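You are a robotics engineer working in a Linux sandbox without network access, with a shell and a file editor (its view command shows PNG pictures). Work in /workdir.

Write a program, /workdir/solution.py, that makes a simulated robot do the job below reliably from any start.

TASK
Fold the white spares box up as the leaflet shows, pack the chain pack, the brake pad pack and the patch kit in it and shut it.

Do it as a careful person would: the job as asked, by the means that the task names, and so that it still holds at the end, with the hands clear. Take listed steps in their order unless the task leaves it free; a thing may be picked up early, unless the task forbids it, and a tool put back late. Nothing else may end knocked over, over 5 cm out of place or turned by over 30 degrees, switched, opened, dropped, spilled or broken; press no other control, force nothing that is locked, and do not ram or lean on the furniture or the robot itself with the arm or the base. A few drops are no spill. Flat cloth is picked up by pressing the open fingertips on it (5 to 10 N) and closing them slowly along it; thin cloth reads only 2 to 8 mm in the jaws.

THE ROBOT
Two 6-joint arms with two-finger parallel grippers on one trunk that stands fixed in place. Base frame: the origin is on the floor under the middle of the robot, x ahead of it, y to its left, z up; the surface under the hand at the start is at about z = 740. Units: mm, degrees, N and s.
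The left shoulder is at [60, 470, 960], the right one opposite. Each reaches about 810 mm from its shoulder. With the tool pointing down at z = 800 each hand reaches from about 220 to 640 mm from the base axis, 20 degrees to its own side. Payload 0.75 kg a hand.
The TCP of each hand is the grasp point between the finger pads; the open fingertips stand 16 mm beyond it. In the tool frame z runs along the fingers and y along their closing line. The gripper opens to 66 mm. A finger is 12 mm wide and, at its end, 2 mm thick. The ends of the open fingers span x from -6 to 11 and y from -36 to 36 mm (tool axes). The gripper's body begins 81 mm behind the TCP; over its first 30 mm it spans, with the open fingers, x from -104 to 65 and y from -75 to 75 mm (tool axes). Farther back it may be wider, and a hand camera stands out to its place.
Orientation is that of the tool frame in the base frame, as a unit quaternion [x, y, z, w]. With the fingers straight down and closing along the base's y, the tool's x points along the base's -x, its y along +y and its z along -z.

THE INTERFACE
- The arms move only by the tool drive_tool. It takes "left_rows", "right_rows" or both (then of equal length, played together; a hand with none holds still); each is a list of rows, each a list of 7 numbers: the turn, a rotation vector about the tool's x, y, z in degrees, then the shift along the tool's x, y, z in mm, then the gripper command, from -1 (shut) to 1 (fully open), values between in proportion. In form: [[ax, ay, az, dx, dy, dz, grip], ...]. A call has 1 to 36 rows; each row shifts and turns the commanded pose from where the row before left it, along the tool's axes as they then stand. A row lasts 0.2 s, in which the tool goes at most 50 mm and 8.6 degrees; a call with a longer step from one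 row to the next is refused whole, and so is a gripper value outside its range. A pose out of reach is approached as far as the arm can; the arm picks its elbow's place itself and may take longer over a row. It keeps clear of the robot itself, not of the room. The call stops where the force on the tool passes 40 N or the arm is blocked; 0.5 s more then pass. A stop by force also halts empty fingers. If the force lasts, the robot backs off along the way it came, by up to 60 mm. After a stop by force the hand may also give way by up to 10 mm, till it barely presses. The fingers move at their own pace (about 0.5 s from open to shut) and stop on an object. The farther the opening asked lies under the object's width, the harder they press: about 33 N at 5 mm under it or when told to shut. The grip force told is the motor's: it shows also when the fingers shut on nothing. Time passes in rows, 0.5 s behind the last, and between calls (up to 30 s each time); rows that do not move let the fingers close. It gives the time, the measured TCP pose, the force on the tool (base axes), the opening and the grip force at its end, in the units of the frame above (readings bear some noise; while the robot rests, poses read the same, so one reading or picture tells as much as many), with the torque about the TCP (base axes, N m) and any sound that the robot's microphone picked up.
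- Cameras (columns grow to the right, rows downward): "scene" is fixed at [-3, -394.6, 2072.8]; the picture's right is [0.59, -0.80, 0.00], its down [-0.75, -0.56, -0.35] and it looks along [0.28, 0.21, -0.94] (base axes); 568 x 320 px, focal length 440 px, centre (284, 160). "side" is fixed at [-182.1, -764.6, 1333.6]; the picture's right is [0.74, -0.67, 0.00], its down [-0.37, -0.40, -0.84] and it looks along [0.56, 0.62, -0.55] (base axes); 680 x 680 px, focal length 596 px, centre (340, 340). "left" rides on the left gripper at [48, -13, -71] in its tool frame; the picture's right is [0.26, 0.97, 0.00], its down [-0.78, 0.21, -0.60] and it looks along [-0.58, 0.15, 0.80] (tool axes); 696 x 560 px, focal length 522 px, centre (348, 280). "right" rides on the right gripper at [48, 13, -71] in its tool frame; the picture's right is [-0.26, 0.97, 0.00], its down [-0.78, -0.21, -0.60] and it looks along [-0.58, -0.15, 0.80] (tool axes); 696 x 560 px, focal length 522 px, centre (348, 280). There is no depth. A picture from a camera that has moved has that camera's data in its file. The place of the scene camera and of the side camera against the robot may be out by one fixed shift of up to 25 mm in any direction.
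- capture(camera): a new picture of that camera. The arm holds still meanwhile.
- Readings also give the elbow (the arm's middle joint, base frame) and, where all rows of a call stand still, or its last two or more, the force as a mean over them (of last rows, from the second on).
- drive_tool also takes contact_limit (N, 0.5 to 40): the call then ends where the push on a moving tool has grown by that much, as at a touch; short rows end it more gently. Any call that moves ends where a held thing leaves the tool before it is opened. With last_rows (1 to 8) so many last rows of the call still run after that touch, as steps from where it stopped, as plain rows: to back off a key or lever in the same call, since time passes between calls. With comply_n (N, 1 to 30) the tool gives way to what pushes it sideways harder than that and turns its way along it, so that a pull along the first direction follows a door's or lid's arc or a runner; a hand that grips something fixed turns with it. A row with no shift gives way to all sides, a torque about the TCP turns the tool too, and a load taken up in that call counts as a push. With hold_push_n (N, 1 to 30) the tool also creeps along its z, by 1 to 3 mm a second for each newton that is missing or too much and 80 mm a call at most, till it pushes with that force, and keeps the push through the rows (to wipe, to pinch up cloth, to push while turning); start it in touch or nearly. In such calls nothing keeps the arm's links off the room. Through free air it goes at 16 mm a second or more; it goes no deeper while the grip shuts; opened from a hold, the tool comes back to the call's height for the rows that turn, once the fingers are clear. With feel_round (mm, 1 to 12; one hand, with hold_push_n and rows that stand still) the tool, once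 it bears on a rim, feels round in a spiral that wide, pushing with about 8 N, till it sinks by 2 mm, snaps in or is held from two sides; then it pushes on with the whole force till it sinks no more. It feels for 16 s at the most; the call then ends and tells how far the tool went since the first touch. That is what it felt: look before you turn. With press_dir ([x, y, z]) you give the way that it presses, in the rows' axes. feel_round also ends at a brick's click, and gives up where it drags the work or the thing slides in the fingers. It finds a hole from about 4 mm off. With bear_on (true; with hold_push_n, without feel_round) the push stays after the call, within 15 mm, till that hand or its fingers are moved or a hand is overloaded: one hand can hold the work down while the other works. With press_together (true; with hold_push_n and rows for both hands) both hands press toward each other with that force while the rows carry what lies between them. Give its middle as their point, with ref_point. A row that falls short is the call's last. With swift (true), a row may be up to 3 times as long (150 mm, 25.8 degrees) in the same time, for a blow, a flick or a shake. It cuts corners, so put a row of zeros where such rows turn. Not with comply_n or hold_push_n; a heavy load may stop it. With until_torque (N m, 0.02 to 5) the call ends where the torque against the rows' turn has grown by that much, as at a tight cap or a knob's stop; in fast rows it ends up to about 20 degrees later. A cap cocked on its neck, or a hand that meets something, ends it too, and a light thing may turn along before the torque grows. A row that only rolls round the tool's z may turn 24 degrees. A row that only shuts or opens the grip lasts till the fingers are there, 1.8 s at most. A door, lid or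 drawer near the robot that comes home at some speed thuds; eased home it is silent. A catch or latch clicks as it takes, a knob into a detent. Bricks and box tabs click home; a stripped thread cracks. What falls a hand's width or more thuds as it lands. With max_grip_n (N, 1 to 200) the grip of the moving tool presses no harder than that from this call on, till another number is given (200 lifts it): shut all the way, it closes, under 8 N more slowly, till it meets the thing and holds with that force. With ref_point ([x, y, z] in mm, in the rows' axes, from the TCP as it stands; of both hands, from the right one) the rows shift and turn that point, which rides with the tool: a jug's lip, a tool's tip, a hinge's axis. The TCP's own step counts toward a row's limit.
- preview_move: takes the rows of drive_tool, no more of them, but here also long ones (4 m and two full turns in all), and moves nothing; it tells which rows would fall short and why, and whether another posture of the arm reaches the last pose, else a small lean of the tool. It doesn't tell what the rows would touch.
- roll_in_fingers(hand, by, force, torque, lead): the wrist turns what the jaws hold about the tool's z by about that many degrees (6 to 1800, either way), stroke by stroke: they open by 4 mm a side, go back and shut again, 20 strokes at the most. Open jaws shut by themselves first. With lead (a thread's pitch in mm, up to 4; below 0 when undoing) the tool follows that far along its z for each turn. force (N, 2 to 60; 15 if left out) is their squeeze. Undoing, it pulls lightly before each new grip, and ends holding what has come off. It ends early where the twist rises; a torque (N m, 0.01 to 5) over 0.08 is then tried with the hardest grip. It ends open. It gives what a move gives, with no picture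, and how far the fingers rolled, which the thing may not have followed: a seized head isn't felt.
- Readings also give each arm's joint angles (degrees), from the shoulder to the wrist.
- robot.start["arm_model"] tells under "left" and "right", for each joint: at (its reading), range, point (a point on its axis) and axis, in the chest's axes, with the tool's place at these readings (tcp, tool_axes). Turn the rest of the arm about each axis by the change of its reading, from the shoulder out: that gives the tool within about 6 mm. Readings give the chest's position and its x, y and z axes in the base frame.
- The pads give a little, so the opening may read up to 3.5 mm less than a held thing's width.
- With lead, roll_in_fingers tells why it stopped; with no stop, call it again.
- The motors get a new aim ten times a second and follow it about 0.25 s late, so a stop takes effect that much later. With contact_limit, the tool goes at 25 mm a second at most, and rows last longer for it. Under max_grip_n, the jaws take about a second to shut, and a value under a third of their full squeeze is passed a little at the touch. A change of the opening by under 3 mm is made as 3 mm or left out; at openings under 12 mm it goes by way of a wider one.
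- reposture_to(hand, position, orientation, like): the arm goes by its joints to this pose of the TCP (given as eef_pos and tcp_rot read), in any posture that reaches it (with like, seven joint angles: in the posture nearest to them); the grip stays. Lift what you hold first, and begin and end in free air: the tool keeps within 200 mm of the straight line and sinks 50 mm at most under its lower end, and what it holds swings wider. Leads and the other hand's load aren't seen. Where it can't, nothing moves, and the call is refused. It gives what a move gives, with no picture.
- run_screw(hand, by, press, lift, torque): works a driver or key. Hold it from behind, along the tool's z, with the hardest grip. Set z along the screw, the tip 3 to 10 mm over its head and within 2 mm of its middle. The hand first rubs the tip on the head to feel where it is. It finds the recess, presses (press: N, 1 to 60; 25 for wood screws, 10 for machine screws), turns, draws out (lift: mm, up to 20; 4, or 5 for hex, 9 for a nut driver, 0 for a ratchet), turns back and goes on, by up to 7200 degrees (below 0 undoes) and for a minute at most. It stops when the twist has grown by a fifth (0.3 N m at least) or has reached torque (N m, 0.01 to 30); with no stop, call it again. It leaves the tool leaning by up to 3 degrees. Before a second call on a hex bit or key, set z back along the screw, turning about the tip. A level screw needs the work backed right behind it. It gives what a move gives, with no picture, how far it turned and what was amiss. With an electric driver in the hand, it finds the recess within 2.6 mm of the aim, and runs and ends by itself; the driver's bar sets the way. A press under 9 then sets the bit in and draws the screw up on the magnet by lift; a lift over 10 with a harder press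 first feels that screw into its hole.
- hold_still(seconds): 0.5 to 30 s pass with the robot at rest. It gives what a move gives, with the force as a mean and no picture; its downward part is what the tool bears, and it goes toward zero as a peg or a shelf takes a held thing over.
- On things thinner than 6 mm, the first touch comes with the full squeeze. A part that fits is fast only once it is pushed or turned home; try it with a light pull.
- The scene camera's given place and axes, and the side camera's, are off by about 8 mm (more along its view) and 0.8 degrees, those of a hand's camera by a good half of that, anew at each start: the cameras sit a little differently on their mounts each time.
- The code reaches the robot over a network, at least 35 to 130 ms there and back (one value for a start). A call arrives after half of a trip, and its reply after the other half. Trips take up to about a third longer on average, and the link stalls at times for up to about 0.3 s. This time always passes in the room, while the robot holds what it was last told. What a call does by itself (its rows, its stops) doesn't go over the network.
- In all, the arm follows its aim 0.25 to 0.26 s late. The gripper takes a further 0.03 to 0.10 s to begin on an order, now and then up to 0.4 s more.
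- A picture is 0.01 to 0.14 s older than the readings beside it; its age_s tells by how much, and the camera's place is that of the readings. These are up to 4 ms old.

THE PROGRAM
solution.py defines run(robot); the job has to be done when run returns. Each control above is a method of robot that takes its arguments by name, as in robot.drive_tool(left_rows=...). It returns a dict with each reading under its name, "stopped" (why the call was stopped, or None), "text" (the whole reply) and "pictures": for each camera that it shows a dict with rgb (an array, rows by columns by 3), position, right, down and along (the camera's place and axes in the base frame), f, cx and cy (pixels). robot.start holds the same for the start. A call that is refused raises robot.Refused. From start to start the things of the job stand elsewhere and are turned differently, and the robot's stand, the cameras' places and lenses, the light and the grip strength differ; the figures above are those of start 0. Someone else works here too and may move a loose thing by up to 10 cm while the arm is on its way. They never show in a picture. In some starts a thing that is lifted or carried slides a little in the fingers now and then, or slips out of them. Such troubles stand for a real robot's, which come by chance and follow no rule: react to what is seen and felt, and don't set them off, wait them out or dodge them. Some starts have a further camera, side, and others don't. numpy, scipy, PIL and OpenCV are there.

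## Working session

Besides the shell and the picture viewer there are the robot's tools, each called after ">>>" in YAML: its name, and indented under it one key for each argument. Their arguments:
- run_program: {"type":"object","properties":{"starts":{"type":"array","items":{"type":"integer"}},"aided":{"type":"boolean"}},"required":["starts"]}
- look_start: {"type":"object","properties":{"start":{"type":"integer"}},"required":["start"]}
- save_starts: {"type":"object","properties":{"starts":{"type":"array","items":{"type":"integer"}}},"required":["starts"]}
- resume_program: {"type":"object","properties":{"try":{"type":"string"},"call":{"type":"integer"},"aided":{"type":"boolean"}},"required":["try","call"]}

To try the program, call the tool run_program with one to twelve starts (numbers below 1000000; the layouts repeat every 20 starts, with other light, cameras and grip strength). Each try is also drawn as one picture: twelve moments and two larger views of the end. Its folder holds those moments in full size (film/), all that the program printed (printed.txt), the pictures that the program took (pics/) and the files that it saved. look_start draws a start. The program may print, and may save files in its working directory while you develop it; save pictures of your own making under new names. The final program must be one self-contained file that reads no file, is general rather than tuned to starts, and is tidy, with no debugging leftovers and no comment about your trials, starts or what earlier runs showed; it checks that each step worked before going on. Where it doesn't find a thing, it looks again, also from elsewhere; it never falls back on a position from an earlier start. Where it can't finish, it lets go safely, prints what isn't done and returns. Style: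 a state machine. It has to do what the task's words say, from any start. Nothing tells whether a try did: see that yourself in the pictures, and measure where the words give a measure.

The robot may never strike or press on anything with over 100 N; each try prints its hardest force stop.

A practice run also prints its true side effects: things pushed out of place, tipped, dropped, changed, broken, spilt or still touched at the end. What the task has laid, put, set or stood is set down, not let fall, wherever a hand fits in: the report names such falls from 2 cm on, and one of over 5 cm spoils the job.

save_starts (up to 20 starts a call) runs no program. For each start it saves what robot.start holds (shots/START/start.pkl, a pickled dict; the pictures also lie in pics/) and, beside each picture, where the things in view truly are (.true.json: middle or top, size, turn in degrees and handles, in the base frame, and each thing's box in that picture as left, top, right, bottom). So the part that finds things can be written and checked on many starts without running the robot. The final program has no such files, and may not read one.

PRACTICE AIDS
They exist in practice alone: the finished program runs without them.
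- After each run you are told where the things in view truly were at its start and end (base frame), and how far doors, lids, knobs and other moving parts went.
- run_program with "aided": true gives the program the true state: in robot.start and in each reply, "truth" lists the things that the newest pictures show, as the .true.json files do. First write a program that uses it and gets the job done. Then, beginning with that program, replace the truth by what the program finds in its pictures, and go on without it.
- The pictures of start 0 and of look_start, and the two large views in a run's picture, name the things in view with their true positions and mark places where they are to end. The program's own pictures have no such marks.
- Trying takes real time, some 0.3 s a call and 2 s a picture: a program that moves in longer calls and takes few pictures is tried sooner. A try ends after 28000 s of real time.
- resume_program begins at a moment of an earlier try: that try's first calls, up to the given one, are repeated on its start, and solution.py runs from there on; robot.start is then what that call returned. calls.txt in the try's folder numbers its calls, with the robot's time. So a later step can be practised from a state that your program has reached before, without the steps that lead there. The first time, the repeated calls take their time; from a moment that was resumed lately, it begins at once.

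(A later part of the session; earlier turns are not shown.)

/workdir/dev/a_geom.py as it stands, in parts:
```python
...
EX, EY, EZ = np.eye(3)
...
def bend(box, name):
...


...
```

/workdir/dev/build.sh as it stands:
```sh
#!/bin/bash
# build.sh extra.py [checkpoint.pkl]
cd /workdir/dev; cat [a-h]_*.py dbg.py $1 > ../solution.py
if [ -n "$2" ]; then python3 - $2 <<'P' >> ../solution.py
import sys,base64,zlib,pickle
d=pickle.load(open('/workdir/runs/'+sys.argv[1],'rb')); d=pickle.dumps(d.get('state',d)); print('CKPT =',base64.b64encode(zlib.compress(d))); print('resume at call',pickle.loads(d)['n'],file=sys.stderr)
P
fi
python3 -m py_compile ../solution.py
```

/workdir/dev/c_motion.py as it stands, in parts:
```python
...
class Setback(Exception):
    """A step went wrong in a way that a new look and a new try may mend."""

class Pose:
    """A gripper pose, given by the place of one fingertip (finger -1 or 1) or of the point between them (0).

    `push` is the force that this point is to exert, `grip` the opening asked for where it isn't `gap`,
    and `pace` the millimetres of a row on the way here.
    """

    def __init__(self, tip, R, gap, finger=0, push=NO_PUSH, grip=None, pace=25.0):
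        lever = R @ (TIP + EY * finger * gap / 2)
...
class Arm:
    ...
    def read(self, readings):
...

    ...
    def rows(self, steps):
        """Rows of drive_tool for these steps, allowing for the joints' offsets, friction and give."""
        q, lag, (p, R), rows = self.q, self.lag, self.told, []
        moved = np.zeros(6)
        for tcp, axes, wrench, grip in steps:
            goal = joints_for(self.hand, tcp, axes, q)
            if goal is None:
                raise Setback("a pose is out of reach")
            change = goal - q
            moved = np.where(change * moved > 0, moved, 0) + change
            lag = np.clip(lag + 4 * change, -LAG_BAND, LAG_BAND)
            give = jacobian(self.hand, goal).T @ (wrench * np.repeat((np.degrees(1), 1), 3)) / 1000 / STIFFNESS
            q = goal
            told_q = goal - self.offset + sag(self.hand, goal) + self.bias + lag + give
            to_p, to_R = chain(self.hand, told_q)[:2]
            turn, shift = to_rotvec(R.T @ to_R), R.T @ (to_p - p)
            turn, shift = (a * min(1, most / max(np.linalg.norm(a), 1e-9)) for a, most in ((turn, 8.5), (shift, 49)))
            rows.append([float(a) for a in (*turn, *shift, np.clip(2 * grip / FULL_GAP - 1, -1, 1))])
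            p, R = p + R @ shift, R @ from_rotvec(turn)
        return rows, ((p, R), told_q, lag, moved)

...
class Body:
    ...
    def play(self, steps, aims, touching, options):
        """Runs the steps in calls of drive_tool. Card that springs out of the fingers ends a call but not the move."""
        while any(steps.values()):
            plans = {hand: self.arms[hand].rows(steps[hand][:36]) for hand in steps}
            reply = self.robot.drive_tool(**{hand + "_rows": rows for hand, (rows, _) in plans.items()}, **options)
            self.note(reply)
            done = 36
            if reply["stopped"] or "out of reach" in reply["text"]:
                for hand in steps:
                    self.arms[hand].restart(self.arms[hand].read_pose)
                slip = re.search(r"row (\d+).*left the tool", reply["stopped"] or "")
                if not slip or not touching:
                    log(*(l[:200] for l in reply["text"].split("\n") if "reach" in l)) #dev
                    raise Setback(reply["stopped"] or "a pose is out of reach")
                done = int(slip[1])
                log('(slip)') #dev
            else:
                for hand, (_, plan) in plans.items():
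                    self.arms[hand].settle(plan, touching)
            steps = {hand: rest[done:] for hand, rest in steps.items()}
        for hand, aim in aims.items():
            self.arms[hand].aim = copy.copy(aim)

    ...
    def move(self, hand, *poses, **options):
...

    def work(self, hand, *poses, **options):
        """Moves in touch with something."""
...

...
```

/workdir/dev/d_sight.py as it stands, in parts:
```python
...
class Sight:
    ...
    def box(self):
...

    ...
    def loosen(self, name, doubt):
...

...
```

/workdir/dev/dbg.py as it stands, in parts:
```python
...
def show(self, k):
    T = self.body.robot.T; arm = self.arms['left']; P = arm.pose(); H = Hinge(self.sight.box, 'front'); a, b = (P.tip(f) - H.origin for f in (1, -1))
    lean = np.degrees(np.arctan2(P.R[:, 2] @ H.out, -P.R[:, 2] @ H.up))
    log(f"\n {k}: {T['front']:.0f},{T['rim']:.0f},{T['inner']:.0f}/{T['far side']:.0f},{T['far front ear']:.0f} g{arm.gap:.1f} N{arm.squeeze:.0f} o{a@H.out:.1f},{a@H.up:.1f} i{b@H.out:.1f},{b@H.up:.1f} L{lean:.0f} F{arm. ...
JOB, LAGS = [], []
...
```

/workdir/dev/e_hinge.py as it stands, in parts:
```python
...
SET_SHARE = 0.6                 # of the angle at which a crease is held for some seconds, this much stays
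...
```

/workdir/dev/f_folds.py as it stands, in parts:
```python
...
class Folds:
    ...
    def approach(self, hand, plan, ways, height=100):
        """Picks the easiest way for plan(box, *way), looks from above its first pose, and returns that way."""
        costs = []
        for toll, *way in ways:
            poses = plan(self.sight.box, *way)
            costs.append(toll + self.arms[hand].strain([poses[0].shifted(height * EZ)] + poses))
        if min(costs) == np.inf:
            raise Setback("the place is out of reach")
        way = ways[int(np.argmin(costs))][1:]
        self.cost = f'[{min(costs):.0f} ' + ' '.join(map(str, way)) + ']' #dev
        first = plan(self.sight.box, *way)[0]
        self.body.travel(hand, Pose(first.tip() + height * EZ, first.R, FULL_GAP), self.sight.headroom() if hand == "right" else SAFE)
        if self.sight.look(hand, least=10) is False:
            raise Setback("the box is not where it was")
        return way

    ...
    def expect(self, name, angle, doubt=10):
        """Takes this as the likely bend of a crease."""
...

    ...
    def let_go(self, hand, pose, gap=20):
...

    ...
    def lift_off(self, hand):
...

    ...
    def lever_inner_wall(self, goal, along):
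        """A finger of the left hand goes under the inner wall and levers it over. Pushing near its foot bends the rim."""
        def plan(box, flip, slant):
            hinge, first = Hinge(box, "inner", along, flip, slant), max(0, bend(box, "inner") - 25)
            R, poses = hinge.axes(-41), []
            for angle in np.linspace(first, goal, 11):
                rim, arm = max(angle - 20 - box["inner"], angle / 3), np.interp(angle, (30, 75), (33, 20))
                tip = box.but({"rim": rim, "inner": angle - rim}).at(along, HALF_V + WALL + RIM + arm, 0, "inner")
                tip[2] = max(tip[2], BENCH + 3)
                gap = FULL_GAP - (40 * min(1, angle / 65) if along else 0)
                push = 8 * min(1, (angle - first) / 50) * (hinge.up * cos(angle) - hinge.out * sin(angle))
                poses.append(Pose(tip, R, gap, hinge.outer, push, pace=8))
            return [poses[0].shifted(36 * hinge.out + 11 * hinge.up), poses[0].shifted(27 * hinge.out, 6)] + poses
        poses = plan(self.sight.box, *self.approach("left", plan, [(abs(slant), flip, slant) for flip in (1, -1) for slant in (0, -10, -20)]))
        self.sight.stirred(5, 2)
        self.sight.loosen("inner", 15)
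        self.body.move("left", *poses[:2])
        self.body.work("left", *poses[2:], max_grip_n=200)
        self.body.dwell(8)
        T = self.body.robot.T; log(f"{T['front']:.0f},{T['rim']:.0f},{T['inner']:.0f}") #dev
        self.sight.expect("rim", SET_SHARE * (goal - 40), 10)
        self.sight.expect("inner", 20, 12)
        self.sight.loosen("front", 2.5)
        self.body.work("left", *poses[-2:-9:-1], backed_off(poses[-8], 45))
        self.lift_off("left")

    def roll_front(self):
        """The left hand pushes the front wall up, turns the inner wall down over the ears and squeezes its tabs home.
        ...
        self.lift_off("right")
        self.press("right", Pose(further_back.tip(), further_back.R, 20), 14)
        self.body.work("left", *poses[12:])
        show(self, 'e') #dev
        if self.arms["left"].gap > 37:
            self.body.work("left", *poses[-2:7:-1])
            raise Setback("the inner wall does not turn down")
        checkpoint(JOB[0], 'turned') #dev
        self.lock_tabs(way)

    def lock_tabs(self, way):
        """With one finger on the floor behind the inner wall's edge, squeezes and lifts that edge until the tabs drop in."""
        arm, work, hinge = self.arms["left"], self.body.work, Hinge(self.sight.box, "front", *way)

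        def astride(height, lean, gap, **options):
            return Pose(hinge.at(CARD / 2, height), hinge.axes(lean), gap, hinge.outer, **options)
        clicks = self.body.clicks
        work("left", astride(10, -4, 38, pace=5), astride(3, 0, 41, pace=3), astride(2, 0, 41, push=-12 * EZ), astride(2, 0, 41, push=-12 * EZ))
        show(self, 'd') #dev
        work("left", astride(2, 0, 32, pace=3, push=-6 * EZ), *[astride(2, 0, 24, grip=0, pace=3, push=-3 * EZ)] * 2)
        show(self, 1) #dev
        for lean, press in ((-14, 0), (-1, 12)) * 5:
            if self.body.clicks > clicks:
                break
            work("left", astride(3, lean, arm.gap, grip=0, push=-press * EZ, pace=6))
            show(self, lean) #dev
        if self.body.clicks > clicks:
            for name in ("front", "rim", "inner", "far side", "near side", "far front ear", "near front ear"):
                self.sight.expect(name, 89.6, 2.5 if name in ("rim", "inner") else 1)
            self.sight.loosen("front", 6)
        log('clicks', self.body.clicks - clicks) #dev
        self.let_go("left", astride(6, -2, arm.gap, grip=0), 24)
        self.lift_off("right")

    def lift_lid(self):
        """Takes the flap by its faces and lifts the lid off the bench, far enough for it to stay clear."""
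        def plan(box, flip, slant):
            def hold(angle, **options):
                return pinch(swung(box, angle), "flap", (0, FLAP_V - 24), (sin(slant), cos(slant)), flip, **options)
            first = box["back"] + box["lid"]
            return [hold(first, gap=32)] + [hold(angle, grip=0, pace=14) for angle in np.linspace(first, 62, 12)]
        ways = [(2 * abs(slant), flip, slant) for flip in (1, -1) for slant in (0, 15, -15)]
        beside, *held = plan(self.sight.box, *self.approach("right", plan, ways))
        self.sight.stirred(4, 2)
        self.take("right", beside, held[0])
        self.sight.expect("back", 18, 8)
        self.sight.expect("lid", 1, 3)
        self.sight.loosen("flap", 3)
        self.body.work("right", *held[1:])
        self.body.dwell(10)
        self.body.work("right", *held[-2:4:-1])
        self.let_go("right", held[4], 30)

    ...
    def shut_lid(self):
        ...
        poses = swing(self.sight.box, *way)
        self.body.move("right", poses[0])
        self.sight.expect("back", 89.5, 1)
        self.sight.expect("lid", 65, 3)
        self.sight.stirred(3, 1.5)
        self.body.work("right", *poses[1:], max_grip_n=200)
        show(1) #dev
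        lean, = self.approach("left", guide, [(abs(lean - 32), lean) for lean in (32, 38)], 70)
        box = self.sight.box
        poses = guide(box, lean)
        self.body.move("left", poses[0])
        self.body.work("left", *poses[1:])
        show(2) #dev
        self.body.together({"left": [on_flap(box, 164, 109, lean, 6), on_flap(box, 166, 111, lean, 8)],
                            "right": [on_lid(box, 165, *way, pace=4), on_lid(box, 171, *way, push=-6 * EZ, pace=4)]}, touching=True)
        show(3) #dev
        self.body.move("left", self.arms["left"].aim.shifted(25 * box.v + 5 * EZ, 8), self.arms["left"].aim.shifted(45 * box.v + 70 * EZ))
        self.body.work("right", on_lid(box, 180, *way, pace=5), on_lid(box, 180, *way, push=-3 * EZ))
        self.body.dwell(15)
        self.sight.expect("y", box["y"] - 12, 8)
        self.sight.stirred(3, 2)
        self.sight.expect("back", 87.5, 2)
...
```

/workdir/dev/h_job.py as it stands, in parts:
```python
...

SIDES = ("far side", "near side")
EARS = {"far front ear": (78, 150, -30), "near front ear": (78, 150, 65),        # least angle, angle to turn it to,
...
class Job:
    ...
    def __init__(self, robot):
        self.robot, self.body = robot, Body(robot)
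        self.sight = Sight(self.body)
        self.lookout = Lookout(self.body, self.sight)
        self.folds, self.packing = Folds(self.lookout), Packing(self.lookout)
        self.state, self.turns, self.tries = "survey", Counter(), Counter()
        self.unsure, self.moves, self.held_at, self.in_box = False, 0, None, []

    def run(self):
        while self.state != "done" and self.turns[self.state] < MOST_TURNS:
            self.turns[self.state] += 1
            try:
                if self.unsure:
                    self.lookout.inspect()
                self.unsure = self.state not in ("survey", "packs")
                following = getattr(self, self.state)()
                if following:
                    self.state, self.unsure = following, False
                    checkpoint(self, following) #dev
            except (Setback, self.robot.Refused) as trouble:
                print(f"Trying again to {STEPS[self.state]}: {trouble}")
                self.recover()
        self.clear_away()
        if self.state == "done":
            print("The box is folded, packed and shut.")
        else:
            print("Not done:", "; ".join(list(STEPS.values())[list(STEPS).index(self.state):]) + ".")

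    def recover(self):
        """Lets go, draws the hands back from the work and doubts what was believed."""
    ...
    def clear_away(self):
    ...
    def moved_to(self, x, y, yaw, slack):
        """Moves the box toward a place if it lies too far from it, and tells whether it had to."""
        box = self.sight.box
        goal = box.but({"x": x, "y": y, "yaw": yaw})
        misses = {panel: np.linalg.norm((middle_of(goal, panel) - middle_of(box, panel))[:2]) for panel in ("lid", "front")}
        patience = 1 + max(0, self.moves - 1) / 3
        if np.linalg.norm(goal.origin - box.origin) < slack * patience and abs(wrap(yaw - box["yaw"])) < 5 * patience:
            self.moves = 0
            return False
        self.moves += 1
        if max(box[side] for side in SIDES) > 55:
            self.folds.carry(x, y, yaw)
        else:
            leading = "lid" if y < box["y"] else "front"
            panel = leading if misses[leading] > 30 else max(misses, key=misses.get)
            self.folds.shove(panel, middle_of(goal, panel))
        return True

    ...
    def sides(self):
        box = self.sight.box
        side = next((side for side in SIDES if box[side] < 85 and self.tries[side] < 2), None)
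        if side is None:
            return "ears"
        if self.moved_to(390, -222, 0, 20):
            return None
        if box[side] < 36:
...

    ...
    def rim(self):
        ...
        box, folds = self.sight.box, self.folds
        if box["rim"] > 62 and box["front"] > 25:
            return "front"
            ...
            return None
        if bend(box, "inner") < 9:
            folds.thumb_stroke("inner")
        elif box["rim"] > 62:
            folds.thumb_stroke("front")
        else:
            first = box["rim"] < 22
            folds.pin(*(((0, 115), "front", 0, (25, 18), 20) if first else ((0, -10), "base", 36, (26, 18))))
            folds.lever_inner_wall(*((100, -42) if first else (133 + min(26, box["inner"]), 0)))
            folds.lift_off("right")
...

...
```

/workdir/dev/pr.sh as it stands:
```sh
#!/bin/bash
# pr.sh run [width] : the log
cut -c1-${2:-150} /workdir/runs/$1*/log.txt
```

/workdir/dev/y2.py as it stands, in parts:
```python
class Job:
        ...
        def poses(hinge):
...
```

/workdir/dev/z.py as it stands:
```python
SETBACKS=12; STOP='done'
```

>>> run_program:
  starts: [2,3,4,5]
  aided: true

```text
start 2: the program ran to its end; ended at 1419 s after 619 calls; force stops 0; side effects: none; picture: runs/075_start2/film.png
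truly, at the start (base frame, mm): white spares box middle [361.0, -222.0, 741.0], turned -175.0 degrees; chain pack middle [466.0, 124.0, 759.0], turned -79.0 degrees; white spares box inside top [361.0, -224.0, 743.0], turned -175.0 degrees; brake pad pack middle [380.0, 109.0, 758.0], turned -82.0 degrees; patch kit middle [296.0, 95.0, 758.0], turned -86.0 degrees; white spares box front wall middle [353.0, -114.0, 741.0], turned to -0.0 degrees (shut 90.0, open 0.0); white spares box wall top middle [350.0, -85.0, 741.0], turned to -0.0 degrees (shut 90.0, open 0.0); spares board middle [380.0, 109.0, 744.0], turned -80.0 degrees; white spares box right front ear middle [230.0, -125.0, 741.0], turned to -0.0 degrees (shut 90.0, open 0.0); white spares box inner wall middle [348.0, -55.0, 741.0], turned to -0.0 degrees (shut 90.0, open 0.0); white spares box right side middle [238.0, -232.0, 741.0], turned to 0.0 degrees (shut 90.0, open 0.0); white spares box left front ear middle [475.0, -105.0, 741.0], turned to -0.0 degrees (shut 90.0, open 0.0); white spares box left side middle [484.0, -213.0, 741.0], turned to 0.0 degrees (shut 90.0, open 0.0); white spares box back wall middle [370.0, -330.0, 741.0], turned to -0.0 degrees (shut 90.0, open 0.0); white spares box right back ear middle [247.0, -339.0, 741.0], turned to 0.0 degrees (shut 90.0, open 0.0); white spares box left back ear middle [492.0, -320.0, 741.0], turned to 0.0 degrees (shut 90.0, open 0.0)
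truly, at the end (base frame, mm): white spares box middle [339.0, -127.0, 741.0], turned 176.0 degrees; chain pack middle [393.0, -132.0, 753.0], turned -94.0 degrees; white spares box inside top [339.0, -129.0, 743.0], turned 176.0 degrees; brake pad pack middle [283.0, -113.0, 752.0], turned -92.0 degrees; patch kit middle [337.0, -116.0, 752.0], turned -94.0 degrees; white spares box back wall middle [333.0, -210.0, 768.0], turned to 87.5 degrees (shut 90.0, open 0.0); white spares box right back ear middle [266.0, -201.0, 768.0], turned to 89.9 degrees (shut 90.0, open 0.0); spares board middle [380.0, 109.0, 744.0], turned -80.0 degrees; white spares box left back ear middle [401.0, -210.0, 768.0], turned to 89.9 degrees (shut 90.0, open 0.0); white spares box lid middle [338.0, -134.0, 798.0], turned to 90.0 degrees (shut 90.0, open 0.0); white spares box wall top middle [347.0, -7.0, 779.0], turned to 68.7 degrees (shut 90.0, open 0.0); white spares box inner wall middle [345.0, -32.0, 792.0], turned to 48.8 degrees (shut 90.0, open 0.0); white spares box right lid wing middle [249.0, -124.0, 778.0], turned to 96.8 degrees (shut 90.0, open 0.0); white spares box right side middle [242.0, -120.0, 768.0], turned to 89.1 degrees (shut 90.0, open 0.0); white spares box left lid wing middle [428.0, -136.0, 778.0], turned to 96.3 degrees (shut 90.0, open 0.0); white spares box front wall middle [346.0, -25.0, 759.0], turned to 40.3 degrees (shut 90.0, open 0.0)
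truly, parts that move: white spares box front wall turns from 90 (shut) to 0 (open) degrees: -0 at the start, -1.4 to 88.9 on the way, 40.3 at the end; white spares box wall top turns from 90 (shut) to 0 (open) degrees: -0 at the start, -0.1 to 131.3 on the way, 68.7 at the end; white spares box right front ear turns from 90 (shut) to 0 (open) degrees: -0 at the start, -30.5 to 150 on the way, 85.3 at the end; white spares box inner wall turns from 90 (shut) to 0 (open) degrees: -0 at the start, -0 to 91.6 on the way, 48.8 at the end; white spares box right side turns from 90 (shut) to 0 (open) degrees: 0 at the start, 0 to 148.9 on the way, 89.1 at the end; white spares box left front ear turns from 90 (shut) to 0 (open) degrees: -0 at the start, -25.8 to 150.1 on the way, 85.3 at the end; white spares box left side turns from 90 (shut) to 0 (open) degrees: 0 at the start, 0 to 147.1 on the way, 89.1 at the end; white spares box back wall turns from 90 (shut) to 0 (open) degrees: -0 at the start, -0.5 to 90.5 on the way, 87.5 at the end
The box is folded, packed and shut.

start 3: the program ran to its end; ended at 1401 s after 589 calls; force stops 0; side effects: none; picture: runs/075_start3/film.png
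truly, at the start (base frame, mm): white spares box middle [412.0, -222.0, 741.0], turned 174.0 degrees; chain pack middle [454.0, 134.0, 759.0], turned -82.0 degrees; white spares box inside top [411.0, -224.0, 743.0], turned 174.0 degrees; brake pad pack middle [366.0, 124.0, 758.0], turned -86.0 degrees; patch kit middle [282.0, 115.0, 758.0], turned -89.0 degrees; spares board middle [366.0, 124.0, 744.0], turned -84.0 degrees; white spares box inner wall middle [430.0, -55.0, 741.0], turned to -0.0 degrees (shut 90.0, open 0.0); white spares box wall top middle [426.0, -85.0, 741.0], turned to -0.0 degrees (shut 90.0, open 0.0); white spares box right front ear middle [301.0, -102.0, 741.0], turned to -0.0 degrees (shut 90.0, open 0.0); white spares box front wall middle [423.0, -114.0, 741.0], turned to -0.0 degrees (shut 90.0, open 0.0); white spares box right side middle [289.0, -209.0, 741.0], turned to 0.0 degrees (shut 90.0, open 0.0); white spares box back wall middle [400.0, -330.0, 741.0], turned to -0.0 degrees (shut 90.0, open 0.0); white spares box right back ear middle [278.0, -316.0, 741.0], turned to 0.0 degrees (shut 90.0, open 0.0); white spares box left side middle [534.0, -235.0, 741.0], turned to 0.0 degrees (shut 90.0, open 0.0); white spares box left front ear middle [545.0, -128.0, 741.0], turned to -0.0 degrees (shut 90.0, open 0.0); white spares box left back ear middle [522.0, -342.0, 741.0], turned to 0.0 degrees (shut 90.0, open 0.0)
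truly, at the end (base frame, mm): white spares box middle [344.0, -112.0, 741.0], turned 177.0 degrees; chain pack middle [394.0, -119.0, 753.0], turned -93.0 degrees; white spares box inside top [344.0, -114.0, 743.0], turned 177.0 degrees; brake pad pack middle [286.0, -103.0, 752.0], turned -91.0 degrees; patch kit middle [340.0, -106.0, 752.0], turned -93.0 degrees; white spares box back wall middle [340.0, -195.0, 768.0], turned to 87.8 degrees (shut 90.0, open 0.0); spares board middle [366.0, 124.0, 744.0], turned -84.0 degrees; white spares box right back ear middle [273.0, -187.0, 768.0], turned to 90.0 degrees (shut 90.0, open 0.0); white spares box left back ear middle [407.0, -194.0, 768.0], turned to 89.5 degrees (shut 90.0, open 0.0); white spares box lid middle [343.0, -119.0, 792.0], turned to 94.0 degrees (shut 90.0, open 0.0); white spares box wall top middle [348.0, -34.0, 795.0], turned to 83.3 degrees (shut 90.0, open 0.0); white spares box right lid wing middle [252.0, -112.0, 772.0], turned to 91.1 degrees (shut 90.0, open 0.0); white spares box right front ear middle [281.0, -31.0, 768.0], turned to 89.6 degrees (shut 90.0, open 0.0); white spares box front wall middle [348.0, -31.0, 768.0], turned to 89.5 degrees (shut 90.0, open 0.0); white spares box right side middle [247.0, -107.0, 768.0], turned to 89.7 degrees (shut 90.0, open 0.0); white spares box inner wall middle [348.0, -38.0, 769.0], turned to 95.9 degrees (shut 90.0, open 0.0)
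truly, parts that move: white spares box inner wall turns from 90 (shut) to 0 (open) degrees: -0 at the start, -0 to 120.8 on the way, 95.9 at the end; white spares box wall top turns from 90 (shut) to 0 (open) degrees: -0 at the start, -0.1 to 129 on the way, 83.3 at the end; white spares box right front ear turns from 90 (shut) to 0 (open) degrees: -0 at the start, -20.8 to 151 on the way, 89.6 at the end; white spares box front wall turns from 90 (shut) to 0 (open) degrees: -0 at the start, -3.3 to 90.5 on the way, 89.5 at the end; white spares box right side turns from 90 (shut) to 0 (open) degrees: 0 at the start, 0 to 145.3 on the way, 89.7 at the end; white spares box back wall turns from 90 (shut) to 0 (open) degrees: -0 at the start, -0.8 to 90.6 on the way, 87.8 at the end; white spares box right back ear turns from 90 (shut) to 0 (open) degrees: 0 at the start, -21 to 158.1 on the way, 90 at the end; white spares box left side turns from 90 (shut) to 0 (open) degrees: 0 at the start, 0 to 147.3 on the way, 89.6 at the end
The box is folded, packed and shut.

start 4: the program ran to its end; ended at 227 s after 144 calls; force stops 0; side effects: none; picture: runs/075_start4/film.png
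truly, at the start (base frame, mm): white spares box middle [393.0, -241.0, 741.0], turned -169.0 degrees; chain pack middle [471.0, 88.0, 759.0], turned -78.0 degrees; white spares box inside top [394.0, -242.0, 743.0], turned -169.0 degrees; brake pad pack middle [385.0, 72.0, 758.0], turned -82.0 degrees; patch kit middle [301.0, 57.0, 758.0], turned -85.0 degrees; spares board middle [385.0, 72.0, 744.0], turned -80.0 degrees; white spares box inner wall middle [360.0, -76.0, 741.0], turned to -0.0 degrees (shut 90.0, open 0.0); white spares box right side middle [272.0, -265.0, 741.0], turned to 0.0 degrees (shut 90.0, open 0.0); white spares box right back ear middle [294.0, -370.0, 741.0], turned to 0.0 degrees (shut 90.0, open 0.0); white spares box back wall middle [415.0, -347.0, 741.0], turned to -0.0 degrees (shut 90.0, open 0.0); white spares box wall top middle [366.0, -105.0, 741.0], turned to -0.0 degrees (shut 90.0, open 0.0); white spares box front wall middle [372.0, -134.0, 741.0], turned to -0.0 degrees (shut 90.0, open 0.0); white spares box right front ear middle [251.0, -160.0, 741.0], turned to -0.0 degrees (shut 90.0, open 0.0); white spares box right lid wing middle [326.0, -473.0, 741.0], turned to 0.0 degrees (shut 90.0, open 0.0); white spares box lid middle [435.0, -448.0, 741.0], turned to 0.0 degrees (shut 90.0, open 0.0); white spares box left front ear middle [492.0, -111.0, 741.0], turned to -0.0 degrees (shut 90.0, open 0.0)
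truly, at the end (base frame, mm): white spares box middle [379.0, -226.0, 742.0], turned -176.0 degrees; chain pack middle [471.0, 88.0, 759.0], turned -78.0 degrees; white spares box inside top [379.0, -227.0, 743.0], turned -176.0 degrees; brake pad pack middle [385.0, 72.0, 758.0], turned -82.0 degrees; patch kit middle [301.0, 57.0, 758.0], turned -85.0 degrees; white spares box left side middle [476.0, -219.0, 768.0], turned to 88.9 degrees (shut 90.0, open 0.0); white spares box left front ear middle [477.0, -113.0, 768.0], turned to -15.0 degrees (shut 90.0, open 0.0); white spares box left back ear middle [490.0, -325.0, 768.0], turned to -15.3 degrees (shut 90.0, open 0.0); white spares box front wall middle [372.0, -117.0, 742.0], turned to 0.8 degrees (shut 90.0, open 0.0); white spares box back wall middle [386.0, -334.0, 742.0], turned to -0.0 degrees (shut 90.0, open 0.0); box leaflet middle [672.0, -281.0, 873.0], turned -86.0 degrees; white spares box wall top middle [370.0, -88.0, 742.0], turned to 0.1 degrees (shut 90.0, open 0.0); white spares box inner wall middle [368.0, -58.0, 743.0], turned to -0.0 degrees (shut 90.0, open 0.0); white spares box right side middle [256.0, -233.0, 742.0], turned to 0.2 degrees (shut 90.0, open 0.0); white spares box left lid wing middle [505.0, -433.0, 742.0], turned to 0.0 degrees (shut 90.0, open 0.0); white spares box lid middle [392.0, -436.0, 741.0], turned to 0.0 degrees (shut 90.0, open 0.0)
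truly, parts that move: white spares box inner wall turns from 90 (shut) to 0 (open) degrees: -0 at the start, -0 to -0 on the way, -0 at the end; white spares box right side turns from 90 (shut) to 0 (open) degrees: 0 at the start, 0 to 0.3 on the way, 0.2 at the end; white spares box right back ear turns from 90 (shut) to 0 (open) degrees: 0 at the start, 0 to 0.1 on the way, 0.1 at the end; white spares box back wall turns from 90 (shut) to 0 (open) degrees: -0 at the start, -0 to 0.1 on the way, -0 at the end; white spares box wall top turns from 90 (shut) to 0 (open) degrees: -0 at the start, -0 to 0.1 on the way, 0.1 at the end; white spares box front wall turns from 90 (shut) to 0 (open) degrees: -0 at the start, -0 to 0.8 on the way, 0.8 at the end; white spares box right front ear turns from 90 (shut) to 0 (open) degrees: -0 at the start, -0 to 0.1 on the way, 0.1 at the end; white spares box right lid wing turns from 90 (shut) to 0 (open) degrees: 0 at the start, 0 to 0 on the way, 0 at the end

start 5: the program ran to its end; ended at 257 s after 152 calls; force stops 0; side effects: none; picture: runs/075_start5/film.png
truly, at the start (base frame, mm): white spares box middle [453.0, -96.0, 741.0], turned -169.0 degrees; chain pack middle [480.0, 256.0, 759.0], turned -94.0 degrees; white spares box inside top [453.0, -98.0, 743.0], turned -169.0 degrees; brake pad pack middle [393.0, 264.0, 758.0], turned -97.0 degrees; patch kit middle [308.0, 272.0, 758.0], turned -101.0 degrees; spares board middle [393.0, 264.0, 744.0], turned -95.0 degrees; white spares box right front ear middle [312.0, -14.0, 741.0], turned to -0.0 degrees (shut 90.0, open 0.0); white spares box right side middle [332.0, -119.0, 741.0], turned to 0.0 degrees (shut 90.0,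 open 0.0); white spares box inner wall middle [421.0, 68.0, 741.0], turned to -0.0 degrees (shut 90.0, open 0.0); white spares box wall top middle [427.0, 39.0, 741.0], turned to -0.0 degrees (shut 90.0, open 0.0); white spares box right back ear middle [352.0, -225.0, 741.0], turned to 0.0 degrees (shut 90.0, open 0.0); white spares box front wall middle [432.0, 10.0, 741.0], turned to -0.0 degrees (shut 90.0, open 0.0); white spares box left front ear middle [553.0, 32.0, 741.0], turned to -0.0 degrees (shut 90.0, open 0.0); white spares box back wall middle [473.0, -203.0, 741.0], turned to -0.0 degrees (shut 90.0, open 0.0); white spares box right lid wing middle [382.0, -328.0, 741.0], turned to 0.0 degrees (shut 90.0, open 0.0); white spares box left side middle [574.0, -73.0, 741.0], turned to 0.0 degrees (shut 90.0, open 0.0)
truly, at the end (base frame, mm): white spares box middle [371.0, -228.0, 742.0], turned -179.0 degrees; chain pack middle [480.0, 256.0, 759.0], turned -94.0 degrees; white spares box inside top [371.0, -230.0, 743.0], turned -179.0 degrees; brake pad pack middle [393.0, 264.0, 758.0], turned -97.0 degrees; patch kit middle [308.0, 272.0, 758.0], turned -101.0 degrees; white spares box left side middle [469.0, -227.0, 768.0], turned to 88.1 degrees (shut 90.0, open 0.0); white spares box left front ear middle [474.0, -120.0, 768.0], turned to -12.7 degrees (shut 90.0, open 0.0); white spares box left back ear middle [477.0, -334.0, 768.0], turned to -12.8 degrees (shut 90.0, open 0.0); white spares box front wall middle [370.0, -120.0, 742.0], turned to 0.7 degrees (shut 90.0, open 0.0); white spares box back wall middle [373.0, -337.0, 742.0], turned to -0.0 degrees (shut 90.0, open 0.0); white spares box wall top middle [369.0, -90.0,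 742.0], turned to 0.2 degrees (shut 90.0, open 0.0); white spares box inner wall middle [369.0, -61.0, 743.0], turned to 0.0 degrees (shut 90.0, open 0.0); white spares box right side middle [248.0, -230.0, 742.0], turned to 0.3 degrees (shut 90.0, open 0.0); white spares box left lid wing middle [487.0, -441.0, 742.0], turned to 0.1 degrees (shut 90.0, open 0.0); white spares box right front ear middle [247.0, -123.0, 742.0], turned to 1.3 degrees (shut 90.0, open 0.0); white spares box lid middle [374.0, -440.0, 741.0], turned to 0.0 degrees (shut 90.0, open 0.0)
truly, parts that move: white spares box right front ear turns from 90 (shut) to 0 (open) degrees: -0 at the start, -0 to 1.3 on the way, 1.3 at the end; white spares box right side turns from 90 (shut) to 0 (open) degrees: 0 at the start, 0 to 0.3 on the way, 0.3 at the end; white spares box inner wall turns from 90 (shut) to 0 (open) degrees: -0 at the start, -0 to -0 on the way, 0 at the end; white spares box wall top turns from 90 (shut) to 0 (open) degrees: -0 at the start, -0 to 0.2 on the way, 0.2 at the end; white spares box right back ear turns from 90 (shut) to 0 (open) degrees: 0 at the start, 0 to 0.7 on the way, 0.7 at the end; white spares box front wall turns from 90 (shut) to 0 (open) degrees: -0 at the start, -0 to 0.7 on the way, 0.7 at the end; white spares box left front ear turns from 90 (shut) to 0 (open) degrees: -0 at the start, -27.8 to -0 on the way, -12.7 at the end; white spares box back wall turns from 90 (shut) to 0 (open) degrees: -0 at the start, -0.2 to -0 on the way, -0 at the end
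```

```bash
cd /workdir/dev; for r in 075_start2 075_start3; do echo "## $r"; ./pr.sh $r 170; done
```

```text
## 075_start2
== sides @21 t=47
26 shove front  > x=383 y=-220 yaw=3 
35 thumb FS  > FS=3  s3F25 3/g46/N0/A-7/F17
44 thumb FS  > x=367 FS=8  s2F26 8/g45/N0/A-6/F14
53 thumb FS  > x=358 FS=21  s2F25 50/g49/N6/A-6/F16
60 shove front  > x=381 yaw=1 
69 thumb FS  > x=366 FS=31  s1F25 68/g44/N9/A-11/F18
78 thumb FS  > x=347 y=-225 FS=48  s2F25 (slip) 91/g33/N0/A-17/F2
85 shove front  > x=378 yaw=-2 
93 fold_ FS  > FS=72  a28 pk120 123/g25/N0/A-30/F14
104 pinch FS  > FFE=-11 FS=88 FBE=-11  147/g6/N7/A-31/F15
113 thumb NS  >   right hand out of reach, approached as far as the arm can: row 5 (row 5: the arm would meet the robot's body; short by 4.0 mm and 1.0 degrees) !! a pose
122 thumb NS  > x=385 NS=17  s2F29 18/g44/N0/A-2/F14
131 thumb NS  > x=396 y=-229 NS=32  s1F26 65/g45/N9/A-7/F20
140 thumb NS  > x=405 NS=61 | s11F22 117/g22/N0/A-14/F19
149 carry  > x=386 
160 pinch NS  > NFE=-14 NS=89 NBE=-15  149/g10/N6/A-37/F17
== ears @162 t=338
168 carry  > x=363 y=-246 |
188 fold_ FFE  > FFE=89 | 150
208 fold_ NFE  > NFE=89  150 <209r NFE-6 >
218 fold_ FBE  > FBE=92 | 157 <221r x+11 NFE-6 >
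231 fold_ NBE  > NBE=93  158
== rim @233 t=541
241 thumb inner  > y=-253  s1F21 -0,0,0/g49/N0/A-4/F16
250 thumb inner  > y=-260 yaw=1 inner=13  s3F16 -0,11,38/g52/N9/A-3/F18
264 lever  > rim=42 inner=18 | <254r NFE-5 > -0,76,34
279 lever  > rim=77 || -0,131,30
292 thumb front  > y=-269 front=13  s8F27 40,98,18/g50/N4/A-4/F19
301 thumb front  > y=-281 yaw=3 front=28  s7F26 61,79,18/g48/N6/A-5/F16
== front @303 t=710
309 carry  > x=337 y=-146 yaw=-3 |
== turned @325 t=753 
 b: 80,85,26/91,93 g48.5 N1 o7.0,29.1 i-37.6,48.1 L-23 F10,6 y-144 c0 (slip) (slip) 
 e: 89,97,53/90,90 g27.9 N2 o1.7,23.0 i-26.2,24.3 L-3 F7,-0 y-144 c0
340 roll_  > x=346 y=-150 front=89 inner=92 FS=90 | 
 d: 88,97,46/90,90 g40.1 N1 o-3.7,2.9 i-43.8,3.6 L-1 F1,3 y-150 c0 
 1: 89,96,64/90,90 g25.8 N20 o-2.2,4.1 i-28.0,4.4 L-1 F-14,-0 y-147 c0 
 -14: 89,93,68/90,90 g24.7 N18 o-1.9,7.4 i-25.8,13.5 L-15 F-9,-6 y-147 c0 
 -1: 89,93,68/90,90 g24.3 N17 o-3.2,6.9 i-27.5,7.8 L-2 F8,7 y-149 c0 
 -14: 89,92,69/90,90 g23.0 N19 o-2.8,8.1 i-25.1,13.8 L-15 F-9,-5 y-148 c0 
 -1: 89,91,72/90,90 g21.8 N20 o-4.7,11.7 i-26.5,12.8 L-3 F8,9 y-150 c0 
 -14: 89,83,83/90,90 g18.9 N19 o-4.8,11.4 i-23.1,16.3 L-15 F-8,-4 y-151 c0 
 -1: 89,83,83/90,90 g18.4 N18 o-6.0,14.5 i-24.3,15.4 L-3 F9,11 y-151 c0 
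 -14: 89,79,89/90,90 g17.3 N16 o-5.5,12.9 i-22.2,17.5 L-15 F-10,-3 y-151 c0 
 -1: 89,79,90/90,90 g16.8 N14 o-5.0,14.1 i-21.8,14.9 L-3 F9,12 y-151 c0 
 -14: 89,78,91/90,90 g17.2 N14 o-5.4,12.9 i-22.0,17.4 L-15 F-9,-2 y-151 c0 
 -1: 89,78,92/90,90 g16.5 N14 o-4.6,14.0 i-21.1,14.7 L-2 F8,11 y-150 c0 clicks 0 <343lr front-41 inner-56 > FIX front-41 inner-56
== wings @343 t=786
349 carry  > x=387 y=-144 yaw=-16 |
360 thumb FW  > FW=3  s2F24 3/g41/N0/A-12/F17
369 thumb FW  > x=382 y=-140 yaw=-21 FS=88 FW=16  s3F27 (slip) 19/g40/N0/A-10/F0
378 thumb FW  > y=-136 yaw=-23 rim=68 FW=27  s3F21 62/g40/N11/A-11/F15 <380lr inner+10 > FIX inner+10
387 thumb FW  > x=373 y=-130 yaw=-26 FW=35  s3F19 74/g35/N10/A-16/F21
395 carry  > x=387 y=-143 yaw=-21 front=50 inner=48  <391r front+39 inner+43 > FIX front+40 inner+43
403 fold_ FW  > x=379 y=-138 yaw=-24 FW=61  a27 pk150 106/g17/N0/A-24/F11
411 fold_ FW  > FW=97  a43 pk163 163/g21/N0/A-43/F7
419 carry  > x=389 y=-145 yaw=-1 
427 carry  >  
437 thumb NW  > yaw=1 NW=18  s3F29 18/g38/N0/A-6/F12
446 thumb NW  > x=397 NW=39  s2F26 82/g43/N10/A-15/F26
454 fold_ NW  > NW=88  a28 pk150 149/g16/N0/A-28/F13
462 fold_ NW  > x=402 NW=98  a50 pk163 163/g26/N0/A-50/F10 <464lr NW-12 > FIX NW-12
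== flap @464 t=1053
471 thumb flap  > y=-132 flap=20  s2F24 46/g41/N4/A-1/F16
479 carry  > x=375 y=-144 
488 thumb flap  > y=-127 flap=36  s0F26 69/g37/N3/A-9/F11
497 thumb flap  > x=379 flap=79  s11F26 152/g10/N0/A-17/F18
== lid @499 t=1133
505 carry  > x=342 yaw=-4 |
523 lift_  > front=44 rim=70 inner=51 FS=90 back=21 flap=75 || <516r front+6 inner-5 >
537 raise  > back=42  <531r front+6 > 90,14,75/y-128 [-3.  0.]
539  >  |
== packs @543 t=1258
== shut @593 t=1328 chl1.11 [4. 6. 0.] 1 chl1.06 [4. 6. 0.] 1 err [ 1.  -0.  -0.5] g51.5 chr0.85 [8. 4. 0.] 0 brl1.30 [4. 5. 0.] 1 brl1.33 [4. 6. 0.] 1 err [ 0.9  2.1 -2.
610 shut_  > front=40 NFE=85 inner=49 FFE=85 back=88 NBE=90 FBE=90 lid=90 flap=82 || 1:90,67,75/y-126 [-1.  1.] 2:86,73,124/y-126 [10.  0.] 3:87,82,125/y-127 [14.  2.] <6
== done @618 t=1413
x=339 y=-127 yaw=-4 front=40 rim=69 NFE=85 inner=49 NS=89 FFE=85 FS=89 back=88 NBE=90 FBE=90 NW=97 lid=90 flap=82 FW=96
## 075_start3
== sides @21 t=46
26 shove front  > x=384 y=-222 yaw=-4 
35 thumb FS  > x=380 FS=4  s2F19 4/g48/N0/A-8/F18
44 thumb FS  > x=373 FS=12 | s2F17 12/g49/N0/A-7/F18
54 thumb FS  > x=362 yaw=-6 FS=29  s1F19 59/g48/N8/A-7/F16
61 shove lid  > x=399 yaw=-3 
70 thumb FS  > x=393 FS=50  s2F22 101/g35/N0/A-18/F17
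78 fold_ FS  > x=388 FS=66  a30 pk120 113/g28/N0/A-29/F10
89 pinch FS  > FS=88 FFE=-12 FBE=-12  147/g3/N8/A-31/F15
98 thumb NS  > NS=24  s-0F26 54/g57/N8/A-7/F26
107 thumb NS  > x=395 NS=46  s0F29 92/g43/N0/A-13/F25
115 fold_ NS  > x=401 NS=70  a27 pk120 120/g24/N0/A-25/F24
127 pinch NS  > y=-217 NFE=-8 NS=86 NBE=-9  145/g3/N8/A-35/F15
== ears @129 t=300
135 carry  > x=375 y=-239 
153 fold_ FFE  > FFE=90  151
171 fold_ NFE  > NFE=90  151
181 fold_ FBE  > yaw=-0 FBE=92  159
191 fold_ NBE  > NBE=93  158
== rim @193 t=494
202 thumb inner  > y=-246 inner=12 rim=2  s4F19 -0,14,34/g52/N10/A-3/F19
216 lever  > yaw=2 inner=16 rim=41 | -0,73,31
231 lever  > rim=76 || -0,129,28
244 thumb front  > y=-259 front=19  s8F24 44,91,16/g51/N7/A-1/F18
253 thumb front  > y=-268 yaw=4 front=34  s8F26 68,76,16/g45/N7/A-4/F17
== front @255 t=650
261 carry  > x=346 y=-136 yaw=-3 |
== turned @276 t=693 
 b: 82,88,21/90,91 g48.6 N1 o6.3,28.0 i-37.9,48.2 L-25 F11,5 y-136 c0 
 e: 89,98,58/90,90 g28.1 N2 o0.1,14.2 i-28.0,15.7 L-3 F4,4 y-140 c0
291 roll_  > inner=97 rim=82 front=90 NS=89 ||| 
 d: 88,96,44/90,90 g40.7 N6 o-0.4,3.5 i-41.1,3.8 L-0 F2,16 y-139 c0 
 1: 87,60,89/90,89 g32.7 N27 o0.6,2.9 i-32.1,3.4 L-1 F-15,-1 y-138 c0 
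 -14: 88,49,107/90,90 g28.5 N28 o-0.3,1.1 i-28.0,7.7 L-13 F-8,-2 y-137 c0 
 -1: 88,58,96/90,90 g29.6 N33 o1.6,3.2 i-27.9,4.1 L-2 F10,13 y-137 c0 
 -14: 89,43,115/90,90 g27.0 N30 o-0.3,1.4 i-26.6,7.8 L-14 F-10,-3 y-137 c0 
 -1: 88,51,104/90,90 g28.1 N33 o2.1,2.8 i-26.0,3.5 L-1 F10,13 y-137 c0 
 -14: 89,37,121/90,90 g26.2 N28 o0.1,1.9 i-25.4,8.1 L-14 F-10,-2 y-136 c0 
 -1: 90,76,83/89,90 g27.0 N31 o1.7,3.4 i-25.3,4.0 L-1 F12,15 y-136 c0 
 -14: 90,69,106/89,90 g14.1 N33 o2.1,1.0 i-11.7,4.0 L-12 F-5,2 y-136 c0 
 -1: 90,70,106/89,90 g12.9 N33 o1.7,4.3 i-11.2,4.6 L-1 F8,14 y-136 c0 
 -14: 90,72,107/88,90 g14.8 N33 o1.6,1.3 i-12.8,4.7 L-13 F-15,-2 y-136 c0 
 -1: 90,81,98/89,91 g12.2 N33 o2.2,3.7 i-10.0,3.9 L-1 F13,17 y-136 c2 clicks 2
== wings @300 t=741
307 carry  > x=398 yaw=-16 |
318 thumb FW  > FW=7  s0F20 7/g41/N0/A-14/F15
327 thumb FW  > yaw=-20 FW=28  s1F18 60/g46/N7/A-14/F17
336 thumb FW  > FW=56  s2F18 110/g28/N0/A-22/F16
344 fold_ FW  > yaw=-22 FW=88  a39 pk160 149/g22/N1/A-40/F6
352 carry  > yaw=2 
362 thumb NW  > NW=27  s1F30 58/g49/N10/A-11/F33
371 thumb NW  > x=407 NW=59  s6F28 112/g25/N0/A-16/F19
379 fold_ NW  > NW=92  a41 pk160 154/g21/N1/A-37/F14
387 carry  > x=400 yaw=-15 
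395 fold_ FW  > FW=98  a50 pk163 164/g26/N0/A-51/F19
== flap @397 t=968
403 carry  > x=385 yaw=-2 
412 thumb flap  > flap=25  s1F28 57/g49/N6/A-9/F22
421 thumb flap  > flap=54  s2F28 107/g31/N0/A-14/F23
429 fold_ flap  > flap=72  a37 pk123 122/g31/N0/A-36/F20
== lid @431 t=1043
437 carry  > x=345 y=-126 |
455 lift_  > back=21 
464 raise  > back=42  90,13,72/y-124 [-4.  0.]
466  > y=-119 |
== packs @469 t=1154
496  >  | chl1.14 [-1. -1.  0.] -0 chl1.05 [-1. -2.  0.] -0 err [ 1.4  1.9 -2.1] g51.7 chr0.89 [-1. -4.  0.] -1 brl1.26 [-2.  0.  0.] 0 brl1.22 [-0. -1.  0.] 0 g53.6 !! t
528  >  | brl1.23 [-1. -1.  0.] -0 brl1.22 [-1. -1.  0.] 0 err [ 0.9  0.3 -0.5] g46.7 brr1.17 [-0. -5.  0.] -0 pal0.56 [-1. -2.  0.] -2 pal0.94 [-2.  0.  0.] 0 pal1.14 [-
== shut @551 t=1279 pal1.14 [-0. -1.  0.] -0 pal1.14 [ 0. -1.  0.] 0 err [ 0.  -0.3  0.8] g35.3 par1.03 [-1. -4.  0.] -1 chr0.93 [-1. -3.  0.] -0 brr1.14 [-2. -3.  0.] 0 
568 shut_  > y=-112 back=88 NBE=90 FBE=90 lid=94 flap=86 |||||| 1:91,66,72/y-120 [-2. -1.] 2:85,72,117/y-120 [10.  1.] 3:87,84,122/y-120 [10. -2.] <572lr y-16 >
== done @588 t=1396
x=344 y=-112 yaw=-3 inner=96 rim=83 NFE=90 front=90 NS=90 back=88 NBE=90 FS=90 FFE=90 FBE=90 lid=94 flap=86 NW=91 FW=97
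```

```bash
cd /workdir/dev; for r in 075_start4 075_start5; do echo "## $r"; ./pr.sh $r 170 | head -16; done
```

```text
## 075_start4
== sides @21 t=49
26 shove front  > x=414 y=-219 yaw=9 
33 shove lid  > x=388 yaw=5 
42 thumb FS  > y=-223 FS=4  s3F19 4/g46/N0/A-3/F18
49 shove front  > x=404 
58 thumb FS  > x=394 FS=19  s1F21 45/g49/N5/A-5/F16
67 thumb FS  > x=383 yaw=3 FS=31  s2F17 65/g46/N10/A-9/F18
76 thumb FS  > FS=60  s12F24 118/g23/N0/A-16/F18
87 pinch FS  > x=379 FFE=-15 FS=89 FBE=-15  149/g4/N8/A-34/F14
91 thumb NS  >  | !! the place is out of reach
96 thumb NS  >  | !! the place is out of reach
101 thumb NS  >  | !! the place is out of reach
106 thumb NS  >  | !! the place is out of reach
111 thumb NS  >  | !! the place is out of reach
116 thumb NS  >  | !! the place is out of reach
121 thumb NS  >  | !! the place is out of reach
## 075_start5
== sides @21 t=46
26 shove lid  > x=406 y=-200 |
34 shove lid  > x=394 y=-221 
43 thumb FS  > FS=3 | s2F18 3/g46/N0/A-4/F18
53 thumb FS  > x=388 FS=10  s1F19 10/g47/N0/A-4/F18
62 thumb FS  > x=375 FS=14  s0F19 14/g48/N0/A-5/F16
71 thumb FS  > x=362 FS=26  s0F26 58/g48/N9/A-7/F17
78 shove lid  > x=383 y=-225 
87 thumb FS  > x=379 FS=51  s9F25 103/g32/N0/A-12/F17
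95 fold_ FS  > x=372 FS=65  a31 pk120 112/g26/N0/A-28/F11
106 pinch FS  > FFE=-13 FS=88 FBE=-13  148/g4/N8/A-31/F17
110 thumb NS  >   !! the place is out of reach
114 thumb NS  >   !! the place is out of reach
118 thumb NS  >   !! the place is out of reach
122 thumb NS  >   !! the place is out of reach
126 thumb NS  >   !! the place is out of reach
```

```bash
cd /workdir/dev; python3 - <<'E'
s=open('f_folds.py').read()
old=s[s.index("        clicks = self.body.clicks\n        work(\"left\", astride(10"):s.index("    def lift_lid(self):")]
new='''        both = self.body.clicks + 2
        for _ in range(3):
            work("left", astride(10, -4, 38, pace=5), astride(3, 0, 41, pace=3), *[astride(2, 0, 41, push=-12 * EZ)] * 2)
            show(self, 'd') #dev
            work("left", astride(2, 0, 32, pace=3, push=-6 * EZ), *[astride(2, 0, 24, grip=0, pace=3, push=-3 * EZ)] * 2)
            show(self, 1) #dev
            for lean, press in ((-14, 0), (0, 14)) * 4:
                if self.body.clicks < both:
                    work("left", astride(3, lean, arm.gap, grip=0, push=-press * EZ, pace=6))
                    show(self, lean) #dev
            if self.body.clicks >= both:
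                break
        locked = self.body.clicks >= both
        if locked:
            for name in ("front", "far side", "near side", "far front ear", "near front ear"):
                self.sight.expect(name, 89.6, 0.7)
            self.sight.expect("rim", 83.5, 1)
            self.sight.expect("inner", 96, 1)
        self.let_go("left", astride(6, -2, arm.gap, grip=0), 24)
        self.lift_off("right")
        return locked

'''
s=s.replace(old,new).replace("        self.lock_tabs(way)\n","        return self.lock_tabs(way)\n")
s=s.replace('raise Setback("the place is out of reach")','raise OutOfReach("the place is out of reach")')
s=s.replace('''        self.sight.expect("rim", SET_SHARE * (goal - 40), 10)
        self.sight.expect("inner", 20, 12)
''','''        inner = max(18, self.sight.box["inner"] + 4)
        self.sight.expect("rim", SET_SHARE * (goal + 8) - inner, 8)
        self.sight.expect("inner", inner, 10)
''').replace('''        self.sight.loosen("inner", 15)
        self.body.move("left", *poses[:2])''','''        self.sight.loosen("inner", 15)
        self.body.move("left", *poses[:2])''')
open('f_folds.py','w').write(s)
s=open('c_motion.py').read()
s=s.replace('''class Pose:''','''class OutOfReach(Setback):
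    """An arm can't get to where it is needed."""


class Pose:''',1)
s=s.replace('raise Setback("a pose is out of reach")','raise OutOfReach("a pose is out of reach")')
s=s.replace('''raise Setback(reply["stopped"] or "a pose is out of reach")''','''raise Setback(reply["stopped"]) if reply["stopped"] else OutOfReach("a pose is out of reach")''')
open('c_motion.py','w').write(s)
s=open('h_job.py').read()
s=s.replace('SIDES = ("far side", "near side")','SIDES = {"far side": (392, 22), "near side": (404, 14)}                          # the box\'s x for folding each, and its slack')
s=s.replace("""        if self.moved_to(390, -222, 0, 20):""","""        if self.moved_to(SIDES[side][0], -222, 0, SIDES[side][1]):""")
s=s.replace("patience = 1 + max(0, self.moves - 1) / 3","patience = np.interp(self.moves, (-1, 0, 1, 7), (0.3, 1, 1, 3))")
s=s.replace("""                self.recover()
        self.clear_away()""","""                self.moves = -isinstance(trouble, OutOfReach)
                self.recover()
        self.clear_away()""")
s=s.replace("""        if box["rim"] > 62 and box["front"] > 25:""","""        rolled = bend(box, "inner") > 80
        if rolled and box["front"] > 25:""")
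s=s.replace("""        if bend(box, "inner") < 9:""","""        if bend(box, "inner") < 19:""").replace("""        elif box["rim"] > 62:""","""        elif rolled:""")
s=s.replace("""            first = box["rim"] < 22""","""            first = bend(box, "inner") < 48""").replace("(133 + min(26, box[\"inner\"]), 0)","(152, 0)")
s=s.replace("""        box = self.sight.box
        if box["front"] > 84 and bend(box, "inner") > 168:
            return "wings"
        if not self.moved_to(345, -134, -3, 12):
            self.folds.roll_front()
        return None""","""        if self.locked:
            return "wings"
        if not self.moved_to(345, -134, -3, 12):
            self.locked = self.folds.roll_front()
        return None""")
s=s.replace("self.unsure, self.moves, self.held_at, self.in_box = False, 0, None, []","self.unsure, self.moves, self.held_at, self.locked, self.in_box = False, 0, None, False, []")
open('h_job.py','w').write(s)
d=open('dbg.py').read()
d=d.replace("        roll()\n","        return roll()\n").replace("/{T['far side']:.0f},{T['far front ear']:.0f} g","/{T['far side']:.0f},{T['near side']:.0f} g").replace(" o{a@H.out:.1f},{a@H.up:.1f} i{b@H.out:.1f},{b@H.up:.1f} L{lean:.0f} F{arm.force[1]:.0f},{arm.force[2]:.0f} y{T['y']:.0f} c{self.body.clicks}"," i{b@H.up:.0f}").replace('f"\\n {k}: ','f"{k}:').replace("g{arm.gap:.1f} N","g{arm.gap:.0f}N").replace("{arm.squeeze:.0f} i{b","{arm.squeeze:.0f}i{b")
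open('dbg.py','w').write(d)
E
echo "SETBACKS=3; STOP='wings'" > z.py; ./build.sh z.py 075_start2/ck_rim.pkl
```

```text
resume at call 233
```

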